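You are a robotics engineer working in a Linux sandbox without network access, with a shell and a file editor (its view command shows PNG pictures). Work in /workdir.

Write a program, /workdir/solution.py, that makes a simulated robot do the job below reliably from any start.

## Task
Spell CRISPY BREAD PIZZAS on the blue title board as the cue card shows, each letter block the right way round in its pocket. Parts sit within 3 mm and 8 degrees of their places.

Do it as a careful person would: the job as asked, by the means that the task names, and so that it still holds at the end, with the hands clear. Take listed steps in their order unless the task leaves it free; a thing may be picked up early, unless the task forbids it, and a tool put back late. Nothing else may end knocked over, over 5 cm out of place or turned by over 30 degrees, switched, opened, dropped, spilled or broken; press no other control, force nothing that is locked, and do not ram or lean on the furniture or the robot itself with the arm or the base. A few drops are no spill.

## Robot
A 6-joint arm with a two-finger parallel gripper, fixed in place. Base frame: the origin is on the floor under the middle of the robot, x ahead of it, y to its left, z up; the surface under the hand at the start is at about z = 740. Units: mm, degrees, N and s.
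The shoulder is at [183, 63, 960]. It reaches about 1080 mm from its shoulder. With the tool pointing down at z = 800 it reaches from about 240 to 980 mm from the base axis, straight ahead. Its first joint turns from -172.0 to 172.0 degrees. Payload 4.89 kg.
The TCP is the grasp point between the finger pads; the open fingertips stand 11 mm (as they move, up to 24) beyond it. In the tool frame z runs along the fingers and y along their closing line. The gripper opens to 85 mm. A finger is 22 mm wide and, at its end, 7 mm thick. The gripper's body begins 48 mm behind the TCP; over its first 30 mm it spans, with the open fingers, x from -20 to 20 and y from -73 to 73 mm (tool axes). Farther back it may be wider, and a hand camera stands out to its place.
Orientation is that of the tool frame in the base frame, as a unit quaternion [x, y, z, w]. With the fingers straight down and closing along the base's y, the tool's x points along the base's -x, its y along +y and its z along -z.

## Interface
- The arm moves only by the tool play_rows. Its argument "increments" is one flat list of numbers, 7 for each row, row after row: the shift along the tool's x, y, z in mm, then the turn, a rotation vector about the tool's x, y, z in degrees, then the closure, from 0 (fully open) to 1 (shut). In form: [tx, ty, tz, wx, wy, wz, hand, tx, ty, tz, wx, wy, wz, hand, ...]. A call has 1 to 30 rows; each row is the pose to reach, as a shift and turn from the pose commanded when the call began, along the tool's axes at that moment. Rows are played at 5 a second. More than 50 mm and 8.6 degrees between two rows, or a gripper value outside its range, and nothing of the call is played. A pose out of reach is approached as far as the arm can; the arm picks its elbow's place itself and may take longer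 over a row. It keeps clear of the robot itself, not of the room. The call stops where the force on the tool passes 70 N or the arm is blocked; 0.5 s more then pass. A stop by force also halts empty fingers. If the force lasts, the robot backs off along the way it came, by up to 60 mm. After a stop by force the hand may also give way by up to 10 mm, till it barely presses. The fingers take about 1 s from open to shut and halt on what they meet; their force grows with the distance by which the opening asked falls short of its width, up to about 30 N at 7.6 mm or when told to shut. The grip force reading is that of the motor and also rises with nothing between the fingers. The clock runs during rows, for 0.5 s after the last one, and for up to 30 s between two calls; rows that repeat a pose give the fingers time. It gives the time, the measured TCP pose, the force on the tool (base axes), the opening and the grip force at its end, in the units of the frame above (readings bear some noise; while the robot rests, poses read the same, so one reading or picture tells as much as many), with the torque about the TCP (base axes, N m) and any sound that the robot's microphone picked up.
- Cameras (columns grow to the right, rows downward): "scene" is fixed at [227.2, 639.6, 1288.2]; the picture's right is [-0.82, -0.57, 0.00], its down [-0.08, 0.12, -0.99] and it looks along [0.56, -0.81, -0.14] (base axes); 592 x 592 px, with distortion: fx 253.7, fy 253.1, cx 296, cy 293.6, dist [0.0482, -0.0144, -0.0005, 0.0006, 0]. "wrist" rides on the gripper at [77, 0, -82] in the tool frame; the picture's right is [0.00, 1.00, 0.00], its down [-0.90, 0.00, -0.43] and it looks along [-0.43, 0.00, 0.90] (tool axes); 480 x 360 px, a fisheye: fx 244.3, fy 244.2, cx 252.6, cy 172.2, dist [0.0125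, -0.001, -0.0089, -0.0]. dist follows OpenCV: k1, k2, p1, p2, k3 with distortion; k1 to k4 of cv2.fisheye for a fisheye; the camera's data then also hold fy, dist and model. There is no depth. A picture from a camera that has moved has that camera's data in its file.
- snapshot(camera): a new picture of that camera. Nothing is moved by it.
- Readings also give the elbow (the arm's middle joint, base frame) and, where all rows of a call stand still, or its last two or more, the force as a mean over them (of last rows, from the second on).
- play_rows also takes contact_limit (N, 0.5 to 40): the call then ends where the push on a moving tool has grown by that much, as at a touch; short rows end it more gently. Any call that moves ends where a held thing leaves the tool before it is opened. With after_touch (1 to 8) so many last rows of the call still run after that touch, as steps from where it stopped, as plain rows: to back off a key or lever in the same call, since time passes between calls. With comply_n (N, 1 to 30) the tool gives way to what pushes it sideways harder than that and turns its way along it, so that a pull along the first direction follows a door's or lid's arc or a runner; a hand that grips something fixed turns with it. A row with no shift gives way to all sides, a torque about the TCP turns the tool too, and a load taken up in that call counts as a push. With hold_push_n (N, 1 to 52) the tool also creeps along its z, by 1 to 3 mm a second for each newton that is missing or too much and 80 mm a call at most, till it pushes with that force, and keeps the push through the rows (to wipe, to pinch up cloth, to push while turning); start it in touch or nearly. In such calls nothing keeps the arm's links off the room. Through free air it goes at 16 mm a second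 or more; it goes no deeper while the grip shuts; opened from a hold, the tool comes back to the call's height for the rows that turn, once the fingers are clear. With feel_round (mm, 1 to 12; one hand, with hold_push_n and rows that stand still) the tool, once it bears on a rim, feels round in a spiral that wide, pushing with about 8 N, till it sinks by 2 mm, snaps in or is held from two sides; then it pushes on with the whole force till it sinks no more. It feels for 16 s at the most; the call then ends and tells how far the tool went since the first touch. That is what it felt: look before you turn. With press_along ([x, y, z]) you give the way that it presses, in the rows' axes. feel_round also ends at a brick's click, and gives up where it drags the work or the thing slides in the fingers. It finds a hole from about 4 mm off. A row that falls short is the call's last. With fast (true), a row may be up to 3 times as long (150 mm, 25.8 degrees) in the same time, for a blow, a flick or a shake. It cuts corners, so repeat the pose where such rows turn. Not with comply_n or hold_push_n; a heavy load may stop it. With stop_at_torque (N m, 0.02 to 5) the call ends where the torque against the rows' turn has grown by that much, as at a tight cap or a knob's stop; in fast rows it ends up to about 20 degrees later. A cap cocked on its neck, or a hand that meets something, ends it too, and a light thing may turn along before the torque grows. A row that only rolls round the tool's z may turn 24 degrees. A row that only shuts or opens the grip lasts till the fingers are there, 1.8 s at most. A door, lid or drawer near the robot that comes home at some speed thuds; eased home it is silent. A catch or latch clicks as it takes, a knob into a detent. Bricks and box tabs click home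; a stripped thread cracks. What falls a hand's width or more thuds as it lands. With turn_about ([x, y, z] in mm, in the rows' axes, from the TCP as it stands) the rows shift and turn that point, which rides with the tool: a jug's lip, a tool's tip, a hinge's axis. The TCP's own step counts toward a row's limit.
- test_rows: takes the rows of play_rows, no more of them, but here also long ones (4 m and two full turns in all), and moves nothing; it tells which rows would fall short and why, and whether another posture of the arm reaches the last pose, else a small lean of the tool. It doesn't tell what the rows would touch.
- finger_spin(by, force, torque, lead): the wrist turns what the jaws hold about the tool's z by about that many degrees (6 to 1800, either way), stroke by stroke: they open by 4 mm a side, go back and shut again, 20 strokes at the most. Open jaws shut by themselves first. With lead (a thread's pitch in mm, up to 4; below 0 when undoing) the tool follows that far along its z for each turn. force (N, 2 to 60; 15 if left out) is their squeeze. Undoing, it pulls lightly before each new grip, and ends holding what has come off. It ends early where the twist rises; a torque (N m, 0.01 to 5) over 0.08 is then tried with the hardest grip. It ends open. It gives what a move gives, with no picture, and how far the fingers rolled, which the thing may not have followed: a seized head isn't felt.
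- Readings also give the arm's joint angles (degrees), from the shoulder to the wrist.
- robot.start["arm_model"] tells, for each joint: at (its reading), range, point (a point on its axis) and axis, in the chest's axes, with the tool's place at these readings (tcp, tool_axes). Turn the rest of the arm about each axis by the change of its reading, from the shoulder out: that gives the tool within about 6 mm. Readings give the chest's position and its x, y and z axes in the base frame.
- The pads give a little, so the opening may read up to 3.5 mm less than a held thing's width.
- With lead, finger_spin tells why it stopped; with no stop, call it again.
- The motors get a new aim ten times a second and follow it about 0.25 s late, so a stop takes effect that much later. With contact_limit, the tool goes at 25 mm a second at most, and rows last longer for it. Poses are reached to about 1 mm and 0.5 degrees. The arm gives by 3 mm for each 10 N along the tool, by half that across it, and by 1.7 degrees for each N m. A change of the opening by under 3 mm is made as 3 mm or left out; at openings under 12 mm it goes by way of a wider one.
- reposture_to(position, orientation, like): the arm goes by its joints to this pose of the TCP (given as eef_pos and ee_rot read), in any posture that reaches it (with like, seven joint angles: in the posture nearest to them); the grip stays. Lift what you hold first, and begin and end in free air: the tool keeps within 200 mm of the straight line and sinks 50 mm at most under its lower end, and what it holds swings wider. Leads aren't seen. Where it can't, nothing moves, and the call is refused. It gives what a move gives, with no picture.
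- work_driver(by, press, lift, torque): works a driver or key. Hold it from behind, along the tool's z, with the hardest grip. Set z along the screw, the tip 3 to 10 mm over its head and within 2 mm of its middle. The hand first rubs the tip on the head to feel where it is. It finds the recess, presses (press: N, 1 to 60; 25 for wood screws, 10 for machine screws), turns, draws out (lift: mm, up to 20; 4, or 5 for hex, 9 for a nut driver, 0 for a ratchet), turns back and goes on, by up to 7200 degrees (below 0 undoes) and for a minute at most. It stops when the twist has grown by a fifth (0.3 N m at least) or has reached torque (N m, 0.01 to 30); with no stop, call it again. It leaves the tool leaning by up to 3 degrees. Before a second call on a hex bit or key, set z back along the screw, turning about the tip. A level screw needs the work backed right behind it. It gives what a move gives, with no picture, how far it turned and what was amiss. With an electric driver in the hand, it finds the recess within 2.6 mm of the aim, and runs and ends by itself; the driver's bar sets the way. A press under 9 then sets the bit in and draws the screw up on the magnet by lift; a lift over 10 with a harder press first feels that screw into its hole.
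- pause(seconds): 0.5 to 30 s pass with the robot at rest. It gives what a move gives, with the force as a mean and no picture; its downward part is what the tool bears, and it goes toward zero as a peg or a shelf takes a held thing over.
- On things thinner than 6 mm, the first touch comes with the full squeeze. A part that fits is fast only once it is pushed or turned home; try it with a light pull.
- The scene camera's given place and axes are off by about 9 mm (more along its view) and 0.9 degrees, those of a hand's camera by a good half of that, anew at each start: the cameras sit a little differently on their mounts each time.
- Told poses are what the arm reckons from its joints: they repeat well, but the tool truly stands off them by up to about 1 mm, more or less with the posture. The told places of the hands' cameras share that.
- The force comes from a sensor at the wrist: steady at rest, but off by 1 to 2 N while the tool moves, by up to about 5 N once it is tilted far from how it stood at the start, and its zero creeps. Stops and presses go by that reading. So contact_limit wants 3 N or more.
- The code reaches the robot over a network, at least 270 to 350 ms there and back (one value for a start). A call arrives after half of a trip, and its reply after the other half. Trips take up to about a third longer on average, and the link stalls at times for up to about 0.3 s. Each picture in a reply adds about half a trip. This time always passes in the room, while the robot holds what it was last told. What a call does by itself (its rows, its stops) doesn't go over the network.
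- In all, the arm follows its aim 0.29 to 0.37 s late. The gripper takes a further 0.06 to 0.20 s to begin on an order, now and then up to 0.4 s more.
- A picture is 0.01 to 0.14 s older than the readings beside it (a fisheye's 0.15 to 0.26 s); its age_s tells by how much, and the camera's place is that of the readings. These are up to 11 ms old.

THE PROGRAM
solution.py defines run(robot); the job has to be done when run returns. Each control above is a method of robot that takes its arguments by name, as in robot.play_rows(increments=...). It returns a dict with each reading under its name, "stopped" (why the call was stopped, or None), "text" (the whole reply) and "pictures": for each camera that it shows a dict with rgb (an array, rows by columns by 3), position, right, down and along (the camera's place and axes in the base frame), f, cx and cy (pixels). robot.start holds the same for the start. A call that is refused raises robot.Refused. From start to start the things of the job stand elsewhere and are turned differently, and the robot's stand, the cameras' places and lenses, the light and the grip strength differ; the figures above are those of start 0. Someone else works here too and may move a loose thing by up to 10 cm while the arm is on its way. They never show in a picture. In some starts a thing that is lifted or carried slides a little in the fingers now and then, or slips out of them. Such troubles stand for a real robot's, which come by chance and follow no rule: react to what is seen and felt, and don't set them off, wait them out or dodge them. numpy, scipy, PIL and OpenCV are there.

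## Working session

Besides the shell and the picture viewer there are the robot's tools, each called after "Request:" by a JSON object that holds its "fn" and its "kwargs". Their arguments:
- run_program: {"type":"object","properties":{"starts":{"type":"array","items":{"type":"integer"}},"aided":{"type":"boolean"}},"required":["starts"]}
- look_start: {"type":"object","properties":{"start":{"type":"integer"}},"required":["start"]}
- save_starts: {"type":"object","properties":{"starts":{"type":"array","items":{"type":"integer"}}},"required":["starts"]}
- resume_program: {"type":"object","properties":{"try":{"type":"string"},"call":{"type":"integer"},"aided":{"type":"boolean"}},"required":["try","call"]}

Start 0 reads:
time_s: 0.0
eef_pos: [378.4, -328.6, 1064.7]
ee_rot: [-0.001, 1.0, 0.0, 0.0]
ft_force: [0.0, 0.0, 0.0]
ft_torque: [0.0, 0.0, 0.0]
finger_gap: 85.1
grip_force: 0.0
joint angles: [-63.0, -6.4, 0.0, 107.5, 101.1, 90.0, -63.0]
elbow: [44.7, 44.8, 1382.1]
chest position: [-0.1, -0.0, 960.0]
chest axes: [[1.0, 0.0004, 0.0], [-0.0004, 1.0, 0.0], [0.0, 0.0, 1.0]]
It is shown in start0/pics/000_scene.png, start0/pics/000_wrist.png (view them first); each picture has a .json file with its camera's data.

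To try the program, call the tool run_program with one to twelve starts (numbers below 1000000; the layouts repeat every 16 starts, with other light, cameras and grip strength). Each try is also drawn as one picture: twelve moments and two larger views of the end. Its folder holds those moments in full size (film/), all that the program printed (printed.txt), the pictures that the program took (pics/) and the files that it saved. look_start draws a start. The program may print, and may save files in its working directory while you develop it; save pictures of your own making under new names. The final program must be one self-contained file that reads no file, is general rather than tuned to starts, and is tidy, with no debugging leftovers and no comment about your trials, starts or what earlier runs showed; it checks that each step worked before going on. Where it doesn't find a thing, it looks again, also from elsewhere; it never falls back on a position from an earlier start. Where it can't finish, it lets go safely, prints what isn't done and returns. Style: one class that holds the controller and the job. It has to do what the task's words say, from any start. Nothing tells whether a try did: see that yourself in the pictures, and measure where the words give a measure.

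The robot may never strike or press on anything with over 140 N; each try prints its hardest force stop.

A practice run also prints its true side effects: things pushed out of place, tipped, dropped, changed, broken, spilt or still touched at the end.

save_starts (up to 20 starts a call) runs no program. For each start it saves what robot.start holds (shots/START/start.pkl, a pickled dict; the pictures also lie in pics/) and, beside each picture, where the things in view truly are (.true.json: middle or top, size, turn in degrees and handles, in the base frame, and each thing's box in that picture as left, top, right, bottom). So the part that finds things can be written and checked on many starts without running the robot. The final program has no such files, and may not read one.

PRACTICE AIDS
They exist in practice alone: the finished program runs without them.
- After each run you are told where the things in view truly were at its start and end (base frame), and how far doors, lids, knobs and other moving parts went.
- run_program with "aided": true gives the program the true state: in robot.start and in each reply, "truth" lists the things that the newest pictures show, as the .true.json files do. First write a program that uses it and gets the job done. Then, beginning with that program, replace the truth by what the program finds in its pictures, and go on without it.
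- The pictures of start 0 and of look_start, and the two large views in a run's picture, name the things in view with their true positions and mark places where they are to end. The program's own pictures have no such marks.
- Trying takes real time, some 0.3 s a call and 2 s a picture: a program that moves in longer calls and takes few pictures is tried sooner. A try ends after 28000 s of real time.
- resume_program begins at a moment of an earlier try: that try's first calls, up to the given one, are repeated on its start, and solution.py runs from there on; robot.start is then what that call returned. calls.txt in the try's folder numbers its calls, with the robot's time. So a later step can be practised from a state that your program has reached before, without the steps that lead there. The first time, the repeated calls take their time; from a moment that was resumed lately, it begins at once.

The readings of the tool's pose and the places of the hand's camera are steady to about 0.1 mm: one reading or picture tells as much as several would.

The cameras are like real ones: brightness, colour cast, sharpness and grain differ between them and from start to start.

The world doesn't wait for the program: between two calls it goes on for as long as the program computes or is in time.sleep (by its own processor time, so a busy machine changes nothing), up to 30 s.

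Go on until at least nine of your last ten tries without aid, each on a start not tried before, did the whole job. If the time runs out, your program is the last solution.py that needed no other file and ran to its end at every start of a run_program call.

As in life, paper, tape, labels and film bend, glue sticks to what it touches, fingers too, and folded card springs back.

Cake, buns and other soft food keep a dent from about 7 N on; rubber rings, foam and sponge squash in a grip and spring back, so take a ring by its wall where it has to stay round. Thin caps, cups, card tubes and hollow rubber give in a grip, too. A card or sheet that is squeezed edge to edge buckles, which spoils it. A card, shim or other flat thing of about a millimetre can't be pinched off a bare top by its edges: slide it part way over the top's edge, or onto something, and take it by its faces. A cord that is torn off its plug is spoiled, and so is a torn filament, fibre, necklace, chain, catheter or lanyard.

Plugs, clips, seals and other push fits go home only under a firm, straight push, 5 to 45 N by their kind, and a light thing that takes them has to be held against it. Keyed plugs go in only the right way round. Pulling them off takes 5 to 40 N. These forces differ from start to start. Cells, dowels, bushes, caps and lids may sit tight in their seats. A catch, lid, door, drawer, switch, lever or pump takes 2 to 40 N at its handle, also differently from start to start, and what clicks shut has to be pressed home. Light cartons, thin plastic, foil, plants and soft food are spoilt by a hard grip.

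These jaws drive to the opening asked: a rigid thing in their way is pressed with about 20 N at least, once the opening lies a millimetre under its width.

```bash
cd /workdir; ls -laR . | head -50; cat start0/pics/*.json; nproc; free -g; python3 -c "import cv2, numpy, scipy; print(cv2.__version__, numpy.__version__, scipy.__version__)"
```

```text
.:
total 16
drwxr-xr-x  4 agent agent 4096 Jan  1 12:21 .
drwxr-xr-x 22 root  root  4096 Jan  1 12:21 ..
drwxr-xr-x  2 agent agent 4096 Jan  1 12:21 pics
drwxr-xr-x  3 agent agent 4096 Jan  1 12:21 start0

./pics:
total 8
drwxr-xr-x 2 agent agent 4096 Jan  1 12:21 .
drwxr-xr-x 4 agent agent 4096 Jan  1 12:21 ..

./start0:
total 12
drwxr-xr-x 3 agent agent 4096 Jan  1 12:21 .
drwxr-xr-x 4 agent agent 4096 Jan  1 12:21 ..
drwxr-xr-x 2 agent agent 4096 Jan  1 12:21 pics

./start0/pics:
total 740
drwxr-xr-x 2 agent agent   4096 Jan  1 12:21 .
drwxr-xr-x 3 agent agent   4096 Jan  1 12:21 ..
-rw-r--r-- 1 agent agent    276 Jan  1  1970 000_scene.json
-rw-r--r-- 1 agent agent 474534 Jan  1  1970 000_scene.png
-rw-r--r-- 1 agent agent    268 Jan  1  1970 000_wrist.json
-rw-r--r-- 1 agent agent 265271 Jan  1  1970 000_wrist.png
{"position": [227.2, 639.6, 1288.2], "right": [-0.8224, -0.5689, 0.0], "down": [-0.0798, 0.1153, -0.9901], "along": [0.5633, -0.8143, -0.1402], "f": 253.7, "cx": 296.0, "cy": 293.6, "fy": 253.1, "dist": [0.0482, -0.0144, -0.0005, 0.0006, 0], "model": "radial", "age_s": 0.065}{"position": [301.9, -328.7, 1145.3], "right": [-0.0006, 1.0, 0.0005], "down": [0.9022, 0.0003, 0.4313], "along": [0.4313, 0.0006, -0.9022], "f": 244.3, "cx": 252.6, "cy": 172.2, "fy": 244.2, "dist": [0.0125, -0.001, -0.0089, -0.0], "model": "fisheye", "age_s": 0.241}2
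               total        used        free      shared  buff/cache   available
Mem:               3           0           3           0           0           3
Swap:              0           0           0
4.12.0 2.3.5 1.16.1
```

View /workdir/start0/pics/000_scene.png

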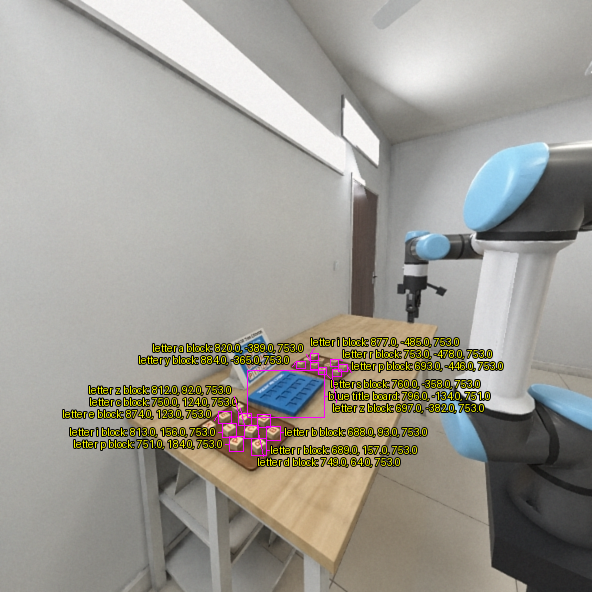

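View /workdir/start0/pics/000_wrist.png

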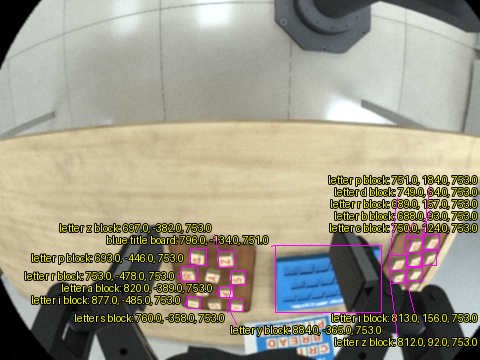

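Request:
{"fn": "save_starts", "kwargs": {"starts": [0,1,2,3,4,5,6,7,8,9,10,11,12,13,14,15]}}

```text
shots/0: start.pkl, pics/000_scene.true.json, pics/000_wrist.true.json
shots/1: start.pkl, pics/000_scene.true.json, pics/000_wrist.true.json
shots/2: start.pkl, pics/000_scene.true.json, pics/000_wrist.true.json
shots/3: start.pkl, pics/000_scene.true.json, pics/000_wrist.true.json
shots/4: start.pkl, pics/000_scene.true.json, pics/000_wrist.true.json
shots/5: start.pkl, pics/000_scene.true.json, pics/000_wrist.true.json
shots/6: start.pkl, pics/000_scene.true.json, pics/000_wrist.true.json
shots/7: start.pkl, pics/000_scene.true.json, pics/000_wrist.true.json
shots/8: start.pkl, pics/000_scene.true.json, pics/000_wrist.true.json
shots/9: start.pkl, pics/000_scene.true.json, pics/000_wrist.true.json
shots/10: start.pkl, pics/000_scene.true.json, pics/000_wrist.true.json
shots/11: start.pkl, pics/000_scene.true.json, pics/000_wrist.true.json
shots/12: start.pkl, pics/000_scene.true.json, pics/000_wrist.true.json
shots/13: start.pkl, pics/000_scene.true.json, pics/000_wrist.true.json
shots/14: start.pkl, pics/000_scene.true.json, pics/000_wrist.true.json
shots/15: start.pkl, pics/000_scene.true.json, pics/000_wrist.true.json
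```

Request:
{"fn": "look_start", "kwargs": {"start": 1}}

```text
time_s: 0.0
eef_pos: [549.5, 18.6, 997.0]
ee_rot: [-0.001, 1.0, 0.0, 0.0]
ft_force: [0.0, 0.0, 0.0]
ft_torque: [0.0, 0.0, 0.0]
finger_gap: 85.3
grip_force: 0.1
joint angles: [-13.7, 1.0, 0.0, 110.9, 111.8, 90.0, -13.8]
elbow: [69.0, 5.1, 1385.1]
chest position: [0.0, -0.2, 959.9]
chest axes: [[1.0, 0.0004, 0.0], [-0.0004, 1.0, 0.0], [0.0, 0.0, 1.0]]
pictures: runs/002_start1/pics/000_scene.png, runs/002_start1/pics/000_wrist.png
```

```bash
cd /workdir; ls shots/0 shots/0/pics; cat shots/0/pics/000_scene.true.json; echo; python3 -c "
import pickle
d=pickle.load(open('shots/0/start.pkl','rb'))
for k,v in d.items():
    if k=='pictures':
        for c,p in v.items():
            print(c,{a:(b if a!='rgb' else b.shape) for a,b in p.items()})
    else: print(k,':',v)
"
```

```text
shots/0:
pics
start.pkl

shots/0/pics:
000_scene.json
000_scene.png
000_scene.true.json
000_wrist.json
000_wrist.png
000_wrist.true.json
{"time_s": 0.0, "things": [{"name": "blue title board", "centre": [796.0, -134.0, 751.0], "size": [256.0, 210.0, 22.0], "yaw": -86.0, "tilt": 0, "foot_top_z": [740.0, 762.0], "box": [247, 370, 324, 417]}, {"name": "letter c block", "centre": [750.0, 124.0, 753.0], "size": [30.0, 30.0, 18.0], "yaw": -171.0, "tilt": 0, "foot_top_z": [744.0, 762.0], "box": [244, 425, 258, 438]}, {"name": "letter r block", "centre": [753.0, -478.0, 753.0], "size": [30.0, 30.0, 18.0], "yaw": -179.0, "tilt": 0, "foot_top_z": [744.0, 762.0], "box": [330, 359, 338, 366]}, {"name": "letter i block", "centre": [813.0, 156.0, 753.0], "size": [30.0, 30.0, 18.0], "yaw": -98.0, "tilt": 0, "foot_top_z": [744.0, 762.0], "box": [222, 423, 236, 437]}, {"name": "letter s block", "centre": [760.0, -358.0, 753.0], "size": [30.0, 30.0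, 18.0], "yaw": -173.0, "tilt": 0, "foot_top_z": [744.0, 762.0], "box": [318, 367, 326, 374]}, {"name": "letter p block", "centre": [693.0, -446.0, 753.0], "size": [30.0, 30.0, 18.0], "yaw": -101.0, "tilt": 0, "foot_top_z": [744.0, 762.0], "box": [338, 364, 347, 371]}, {"name": "letter y block", "centre": [884.0, -365.0, 753.0], "size": [30.0, 30.0, 18.0], "yaw": 175.0, "tilt": 0, "foot_top_z": [744.0, 762.0], "box": [296, 361, 305, 368]}, {"name": "letter b block", "centre": [688.0, 93.0, 753.0], "size": [30.0, 30.0, 18.0], "yaw": -93.0, "tilt": 0, "foot_top_z": [744.0, 762.0], "box": [266, 426, 280, 440]}, {"name": "letter r block", "centre": [689.0, 157.0, 753.0], "size": [30.0, 30.0, 18.0], "yaw": -12.0, "tilt": 0, "foot_top_z": [744.0, 762.0], "box": [251, 438, 266, 455]}, {"name": "letter e block", "centre": [874.0, 123.0, 753.0], "size": [30.0, 30.0, 18.0], "yaw": 170.0, "tilt": 0, "foot_top_z": [744.0, 762.0], "box": [218, 411, 231, 423]}, {"name": "letter a block", "centre": [820.0, -389.0, 753.0], "size": [30.0, 30.0, 18.0], "yaw": -88.0, "tilt": 0, "foot_top_z": [744.0, 762.0], "box": [310, 362, 318, 369]}, {"name": "letter d block", "centre": [749.0, 64.0, 753.0], "size": [30.0, 30.0, 18.0], "yaw": -90.0, "tilt": 0, "foot_top_z": [744.0, 762.0], "box": [257, 414, 270, 427]}, {"name": "letter p block", "centre": [751.0, 184.0, 753.0], "size": [30.0, 30.0, 18.0], "yaw": -80.0, "tilt": 0, "foot_top_z": [744.0, 762.0], "box": [229, 436, 243, 451]}, {"name": "letter i block", "centre": [877.0, -485.0, 753.0], "size": [30.0, 30.0, 18.0], "yaw": -10.0, "tilt": 0, "foot_top_z": [744.0, 762.0], "box": [310, 353, 318, 360]}, {"name": "letter z block", "centre": [697.0, -382.0, 753.0], "size": [30.0, 30.0, 18.0], "yaw": -173.0, "tilt": 0, "foot_top_z": [744.0, 762.0], "box":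 [332, 369, 341, 376]}, {"name": "letter z block", "centre": [812.0, 92.0, 753.0], "size": [30.0, 30.0, 18.0], "yaw": 4.0, "tilt": 0, "foot_top_z": [744.0, 762.0], "box": [238, 413, 251, 425]}]}
stopped : None
text : time_s: 0.0
eef_pos: [378.4, -328.6, 1064.7]
ee_rot: [-0.001, 1.0, 0.0, 0.0]
ft_force: [0.0, 0.0, 0.0]
ft_torque: [0.0, 0.0, 0.0]
finger_gap: 85.1
grip_force: 0.0
joint angles: [-63.0, -6.4, 0.0, 107.5, 101.1, 90.0, -63.0]
elbow: [44.7, 44.8, 1382.1]
chest position: [-0.1, -0.0, 960.0]
chest axes: [[1.0, 0.0004, 0.0], [-0.0004, 1.0, 0.0], [0.0, 0.0, 1.0]]
time_s : 0.0
eef_pos : [378.4, -328.6, 1064.7]
ee_rot : [-0.001, 1.0, 0.0, 0.0]
ft_force : [0.0, 0.0, 0.0]
ft_torque : [0.0, 0.0, 0.0]
finger_gap : 85.1
grip_force : 0.0
joint angles : [-63.0, -6.4, 0.0, 107.5, 101.1, 90.0, -63.0]
elbow : [44.7, 44.8, 1382.1]
chest position : [-0.1, -0.0, 960.0]
chest axes : [[1.0, 0.0004, 0.0], [-0.0004, 1.0, 0.0], [0.0, 0.0, 1.0]]
scene {'position': array([ 227.2,  639.6, 1288.2]), 'right': array([-0.8224, -0.5689,  0.    ]), 'down': array([-0.0798,  0.1153, -0.9901]), 'along': array([ 0.5633, -0.8143, -0.1402]), 'f': 253.7, 'cx': 296.0, 'cy': 293.6, 'fy': 253.1, 'dist': array([ 0.0482, -0.0144, -0.0005,  0.0006,  0.    ]), 'model': 'radial', 'age_s': 0.065, 'rgb': (592, 592, 3)}
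wrist {'position': array([ 301.9, -328.7, 1145.3]), 'right': array([-6.e-04,  1.e+00,  5.e-04]), 'down': array([9.022e-01, 3.000e-04, 4.313e-01]), 'along': array([ 4.313e-01,  6.000e-04, -9.022e-01]), 'f': 244.3, 'cx': 252.6, 'cy': 172.2, 'fy': 244.2, 'dist': array([ 0.0125, -0.001 , -0.0089, -0.    ]), 'model': 'fisheye', 'age_s': 0.241, 'rgb': (360, 480, 3)}
arm_model : {'at': [-62.96, -6.36, 0.0, 107.45, 101.06, 90.03, -62.99], 'range': [[-170.0, 170.0], [-95.0, 112.0], [0.0, 0.0], [2.0, 164.0], [-66.0, 273.0], [-170.0, 170.0], [-175.0, 175.0]], 'point': [[60.0, 0.0, 0.0], [182.9, 62.7, 0.0], [182.9, 62.7, 0.0], [44.8, 45.1, 422.4], [219.7, -297.5, 346.9], [332.8, -239.8, 346.9], [378.2, -328.8, 246.9]], 'axis': [[0.0, 0.0, 1.0], [0.8907, 0.4546, 0.0], [0.0, 0.0, 0.0], [0.8907, 0.4546, 0.0], [-0.8907, -0.4546, 0.0], [-0.4546, 0.8907, 0.0006], [-0.0007, 0.0004, -1.0]], 'slides': [False, False, False, False, False, False, False], 'tcp': [378.1, -328.8, 104.8], 'tool_axes': [[-1.0, -0.0006, 0.0007], [-0.0006, 1.0, 0.0004], [-0.0007, 0.0004, -1.0]]}
```

View /workdir/runs/002_start1/pics/000_wrist.png

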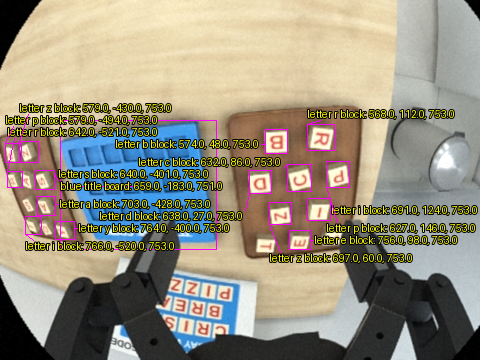

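View /workdir/runs/002_start1/pics/000_scene.png

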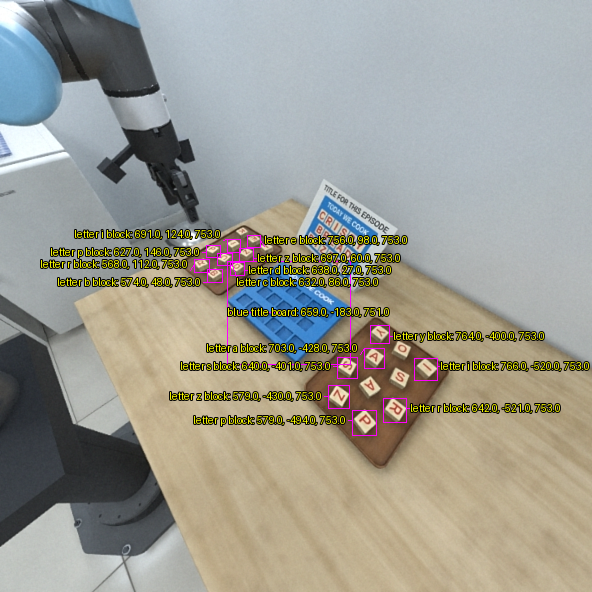

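```bash
cd /workdir; cat > mont.py <<'E'
import pickle, cv2, numpy as np, json
S=[];W=[]
for i in range(16):
    d=pickle.load(open(f'shots/{i}/start.pkl','rb'))
    s=d['pictures']['scene']; w=d['pictures']['wrist']
    print(i,d['eef_pos'],d['ee_rot'],d['joint angles'],d['chest position'],d['finger_gap'])
    print('    scene',s['position'],s['along'],s['f'],s['rgb'].shape,s['model'],' wrist',w['position']-np.array(d['eef_pos']),w['along'],w['f'],w['cx'],w['cy'],w['rgb'].shape,w['model'],w.get('dist'))
    t=json.load(open(f'shots/{i}/pics/000_scene.true.json'))['things']
    for x in t:
        if 'letter' not in x['name']: print('    ',x)
    print('    ',len(t), ''.join(x['name'][7] for x in t if 'letter' in x['name']))
    S.append(cv2.resize(s['rgb'],(480,480)));W.append(cv2.resize(w['rgb'],(480,360)))
cv2.imwrite('m_scene.png',np.vstack([np.hstack(S[i*4:i*4+4]) for i in range(4)])[:,:,::-1])
cv2.imwrite('m_wrist.png',np.vstack([np.hstack(W[i*4:i*4+4]) for i in range(4)])[:,:,::-1])
E
python3 mont.py
```

```text
0 [378.4, -328.6, 1064.7] [-0.001, 1.0, 0.0, 0.0] [-63.0, -6.4, 0.0, 107.5, 101.1, 90.0, -63.0] [-0.1, -0.0, 960.0] 85.1
    scene [ 227.2  639.6 1288.2] [ 0.5633 -0.8143 -0.1402] 253.7 (592, 592, 3) radial  wrist [-76.5  -0.1  80.6] [ 4.313e-01  6.000e-04 -9.022e-01] 244.3 252.6 172.2 (360, 480, 3) fisheye [ 0.0125 -0.001  -0.0089 -0.    ]
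     {'name': 'blue title board', 'centre': [796.0, -134.0, 751.0], 'size': [256.0, 210.0, 22.0], 'yaw': -86.0, 'tilt': 0, 'foot_top_z': [740.0, 762.0], 'box': [247, 370, 324, 417]}
     16 crispybreadpizz
1 [549.5, 18.6, 997.0] [-0.001, 1.0, 0.0, 0.0] [-13.7, 1.0, 0.0, 110.9, 111.8, 90.0, -13.8] [0.0, -0.2, 959.9] 85.3
    scene [ 405.6 -494.1 1280.1] [ 0.4349  0.4601 -0.774 ] 245.9 (592, 592, 3) radial  wrist [-76.8  -0.8  80.3] [ 4.295e-01  6.000e-04 -9.031e-01] 244.3 252.6 172.2 (360, 480, 3) fisheye [ 0.0125 -0.001  -0.0089 -0.    ]
     {'name': 'blue title board', 'centre': [659.0, -183.0, 751.0], 'size': [256.0, 210.0, 22.0], 'yaw': -86.0, 'tilt': 0, 'foot_top_z': [740.0, 762.0], 'box': [227, 261, 350, 364]}
     16 crispybreadpizz
2 [389.5, -222.8, 1027.4] [0.0, 1.0, 0.0, 0.0] [-53.8, -14.2, 0.0, 119.3, 105.2, 90.0, -53.8] [-0.0, 0.0, 959.8] 85.1
    scene [ 401.4  639.4 1443. ] [ 0.1037 -0.8306 -0.5471] 244.7 (592, 592, 3) radial  wrist [-76.9   0.4  80.7] [ 0.4311 -0.     -0.9023] 244.3 252.6 172.2 (360, 480, 3) fisheye [ 0.0125 -0.001  -0.0089 -0.    ]
     {'name': 'blue title board', 'centre': [671.0, -118.0, 751.0], 'size': [256.0, 210.0, 22.0], 'yaw': 165.0, 'tilt': 0, 'foot_top_z': [740.0, 762.0], 'box': [217, 306, 295, 356]}
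     16 crispybreadpizz
3 [559.4, -34.0, 1057.9] [0.001, 1.0, 0.002, 0.0] [-19.5, 0.0, 0.0, 102.5, 102.4, 89.8, -19.4] [-0.1, 0.1, 960.0] 85.1
    scene [  59.1  491.8 1286.3] [ 0.7109 -0.6415 -0.2882] 252.4 (592, 592, 3) radial  wrist [-76.5  -0.7  80.5] [ 0.4301  0.0016 -0.9027] 244.3 252.6 172.2 (360, 480, 3) fisheye [ 0.0125 -0.001  -0.0089 -0.    ]
     {'name': 'blue title board', 'centre': [686.0, -57.0, 751.0], 'size': [256.0, 210.0, 22.0], 'yaw': 176.0, 'tilt': 0, 'foot_top_z': [740.0, 762.0], 'box': [249, 341, 335, 395]}
     16 crispybreadpizz
4 [467.4, 268.9, 1013.8] [0.0, 1.0, 0.0, 0.0] [17.5, -0.1, 0.0, 109.3, 109.2, 90.0, 17.5] [-0.1, 0.1, 960.0] 85.2
    scene [ 404.7 -492.4 1280.9] [ 0.3684  0.5979 -0.7119] 237.7 (592, 592, 3) radial  wrist [-76.9  -0.4  80.3] [ 4.307e-01 -4.000e-04 -9.025e-01] 244.3 252.6 172.2 (360, 480, 3) fisheye [ 0.0125 -0.001  -0.0089 -0.    ]
     {'name': 'blue title board', 'centre': [689.0, -113.0, 751.0], 'size': [256.0, 210.0, 22.0], 'yaw': -91.0, 'tilt': 0, 'foot_top_z': [740.0, 762.0], 'box': [263, 268, 371, 355]}
     16 crispybreadpizz
5 [378.9, -359.5, 1010.5] [0.0, 1.0, 0.0, 0.0] [-64.6, -1.0, 0.0, 110.7, 109.7, 90.0, -64.6] [0.2, -0.1, 960.1] 85.1
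    scene [ 403.5 -644.  1279.2] [ 0.2767  0.4644 -0.8413] 252.8 (592, 592, 3) radial  wrist [-77.3   0.3  80.3] [ 4.310e-01 -3.000e-04 -9.024e-01] 244.3 252.6 172.2 (360, 480, 3) fisheye [ 0.0125 -0.001  -0.0089 -0.    ]
     {'name': 'blue title board', 'centre': [761.0, -119.0, 751.0], 'size': [256.0, 210.0, 22.0], 'yaw': -96.0, 'tilt': 0, 'foot_top_z': [740.0, 762.0], 'box': [266, 182, 362, 255]}
     16 crispybreadpizz
6 [559.0, -43.6, 1067.4] [0.0, 1.0, 0.0, 0.0] [-20.5, -0.3, 0.0, 101.4, 101.1, 90.0, -20.6] [0.1, 0.1, 960.0] 85.3
    scene [  59.8  634.9 1281.1] [ 0.4978 -0.7472 -0.4402] 301.4 (592, 592, 3) radial  wrist [-76.5  -0.2  80.5] [ 0.4314  0.0015 -0.9022] 244.3 252.6 172.2 (360, 480, 3) fisheye [ 0.0125 -0.001  -0.0089 -0.    ]
     {'name': 'blue title board', 'centre': [770.0, -79.0, 751.0], 'size': [256.0, 210.0, 22.0], 'yaw': -96.0, 'tilt': 0, 'foot_top_z': [740.0, 762.0], 'box': [191, 283, 280, 329]}
     16 crispybreadpizz
7 [498.1, -115.4, 1075.8] [0.0, 1.0, 0.0, -0.001] [-32.0, -7.3, 0.0, 106.6, 99.3, 90.0, -32.0] [-0.0, 0.0, 960.1] 85.1
    scene [  57.6  491.7 1443.9] [ 0.5967 -0.6507 -0.4697] 258.5 (592, 592, 3) radial  wrist [-77.    0.4  80.7] [ 4.292e-01  8.000e-04 -9.033e-01] 244.3 252.6 172.2 (360, 480, 3) fisheye [ 0.0125 -0.001  -0.0089 -0.    ]
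     {'name': 'blue title board', 'centre': [694.0, -172.0, 751.0], 'size': [256.0, 210.0, 22.0], 'yaw': -90.0, 'tilt': 0, 'foot_top_z': [740.0, 762.0], 'box': [250, 311, 325, 360]}
     16 crispybreadpizz
8 [512.2, 227.3, 997.5] [0.0, 1.0, 0.0, 0.0] [11.3, 3.2, 0.0, 108.5, 111.6, 90.0, 11.3] [0.1, 0.0, 959.9] 85.2
    scene [ 226.7 -495.7 1440. ] [ 0.524   0.3378 -0.7819] 260.9 (592, 592, 3) radial  wrist [-76.9  -0.6  80.5] [ 4.291e-01 -1.000e-04 -9.032e-01] 244.3 252.6 172.2 (360, 480, 3) fisheye [ 0.0125 -0.001  -0.0089 -0.    ]
     {'name': 'blue title board', 'centre': [855.0, -128.0, 751.0], 'size': [256.0, 210.0, 22.0], 'yaw': -92.0, 'tilt': 0, 'foot_top_z': [740.0, 762.0], 'box': [260, 231, 347, 293]}
     16 crispybreadpizz
9 [493.0, -131.9, 1015.1] [0.0, 1.0, 0.0, 0.0] [-34.2, -5.2, 0.0, 114.0, 108.8, 90.0, -34.2] [0.0, 0.1, 959.9] 85.1
    scene [  60.5 -494.9 1284.8] [ 0.821   0.3942 -0.413 ] 233.9 (592, 592, 3) radial  wrist [-76.5   0.2  80.4] [ 0.4312 -0.0011 -0.9022] 244.3 252.6 172.2 (360, 480, 3) fisheye [ 0.0125 -0.001  -0.0089 -0.    ]
     {'name': 'blue title board', 'centre': [774.0, -225.0, 751.0], 'size': [256.0, 210.0, 22.0], 'yaw': -95.0, 'tilt': 0, 'foot_top_z': [740.0, 762.0], 'box': [272, 314, 356, 365]}
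     16 crispybreadpizz
10 [389.1, 292.6, 1000.6] [0.0, 1.0, 0.001, 0.0] [23.9, -6.3, 0.0, 117.3, 111.0, 90.0, 23.9] [0.1, -0.1, 960.0] 85.2
    scene [  58.5 -492.2 1444.4] [ 0.6599  0.6069 -0.4429] 265.8 (592, 592, 3) radial  wrist [-77.3  -0.5  80. ] [ 4.287e-01  5.000e-04 -9.034e-01] 244.3 252.6 172.2 (360, 480, 3) fisheye [ 0.0125 -0.001  -0.0089 -0.    ]
     {'name': 'blue title board', 'centre': [688.0, -126.0, 751.0], 'size': [256.0, 210.0, 22.0], 'yaw': -94.0, 'tilt': 0, 'foot_top_z': [740.0, 762.0], 'box': [295, 349, 392, 425]}
     16 crispybreadpizz
11 [411.1, -414.3, 1048.2] [-0.001, 1.0, 0.0, 0.0] [-64.0, 6.1, 0.0, 97.6, 103.7, 90.0, -64.1] [-0.1, -0.0, 959.9] 85.1
    scene [ 224.2  491.4 1281.5] [ 0.328  -0.6716 -0.6644] 229.0 (592, 592, 3) radial  wrist [-77.   -0.1  80.5] [ 4.311e-01 -7.000e-04 -9.023e-01] 244.3 252.6 172.2 (360, 480, 3) fisheye [ 0.0125 -0.001  -0.0089 -0.    ]
     {'name': 'blue title board', 'centre': [804.0, -114.0, 751.0], 'size': [256.0, 210.0, 22.0], 'yaw': 4.0, 'tilt': 0, 'foot_top_z': [740.0, 762.0], 'box': [187, 244, 271, 287]}
     16 crispybreadpizz
12 [442.7, -310.4, 1001.0] [0.0, 1.0, 0.0, 0.0] [-54.8, 1.2, 0.0, 110.0, 111.2, 90.0, -54.8] [-0.1, -0.0, 959.9] 85.2
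    scene [  56.9  642.7 1282.1] [ 0.5372 -0.5691 -0.6225] 251.0 (592, 592, 3) radial  wrist [-76.8  -0.2  80.6] [ 4.289e-01  7.000e-04 -9.034e-01] 244.3 252.6 172.2 (360, 480, 3) fisheye [ 0.0125 -0.001  -0.0089 -0.    ]
     {'name': 'blue title board', 'centre': [641.0, -63.0, 751.0], 'size': [256.0, 210.0, 22.0], 'yaw': -93.0, 'tilt': 0, 'foot_top_z': [740.0, 762.0], 'box': [275, 242, 354, 286]}
     16 crispybreadpizz
13 [448.4, -431.5, 1001.6] [-0.001, 1.0, 0.0, 0.0] [-61.4, 12.9, 0.0, 96.6, 109.5, 90.0, -61.4] [-0.1, -0.2, 960.0] 85.2
    scene [ 405.1  642.6 1440.8] [ 0.3991 -0.5743 -0.7148] 238.8 (592, 592, 3) radial  wrist [-77.5   0.3  80.2] [ 0.4296 -0.0026 -0.903 ] 244.3 252.6 172.2 (360, 480, 3) fisheye [ 0.0125 -0.001  -0.0089 -0.    ]
     {'name': 'blue title board', 'centre': [665.0, -230.0, 751.0], 'size': [256.0, 210.0, 22.0], 'yaw': -85.0, 'tilt': 0, 'foot_top_z': [740.0, 762.0], 'box': [328, 245, 392, 293]}
     16 crispybreadpizz
14 [554.9, 60.1, 1029.3] [0.0, 1.0, -0.001, 0.0] [-8.7, 0.7, 0.0, 106.2, 106.8, 90.1, -8.6] [-0.0, 0.0, 959.9] 85.2
    scene [ 225.3 -642.5 1441.1] [ 0.4126  0.5837 -0.6993] 241.0 (592, 592, 3) radial  wrist [-76.7   0.7  80.3] [ 0.4303 -0.0012 -0.9027] 244.3 252.6 172.2 (360, 480, 3) fisheye [ 0.0125 -0.001  -0.0089 -0.    ]
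     {'name': 'blue title board', 'centre': [759.0, -182.0, 751.0], 'size': [256.0, 210.0, 22.0], 'yaw': -87.0, 'tilt': 0, 'foot_top_z': [740.0, 762.0], 'box': [295, 269, 380, 332]}
     16 crispybreadpizz
15 [358.4, 256.1, 1012.0] [-0.001, 1.0, 0.0, -0.001] [20.6, -14.1, 0.0, 121.6, 107.4, 89.9, 20.6] [-0.1, 0.0, 959.9] 85.2
    scene [ 402.8  492.3 1440.1] [ 0.2148 -0.5966 -0.7733] 252.6 (592, 592, 3) radial  wrist [-76.1  -0.5  80.8] [ 0.4285  0.0012 -0.9035] 244.3 252.6 172.2 (360, 480, 3) fisheye [ 0.0125 -0.001  -0.0089 -0.    ]
     {'name': 'blue title board', 'centre': [898.0, -177.0, 751.0], 'size': [256.0, 210.0, 22.0], 'yaw': -86.0, 'tilt': 0, 'foot_top_z': [740.0, 762.0], 'box': [190, 230, 265, 282]}
     16 crispybreadpizz
```

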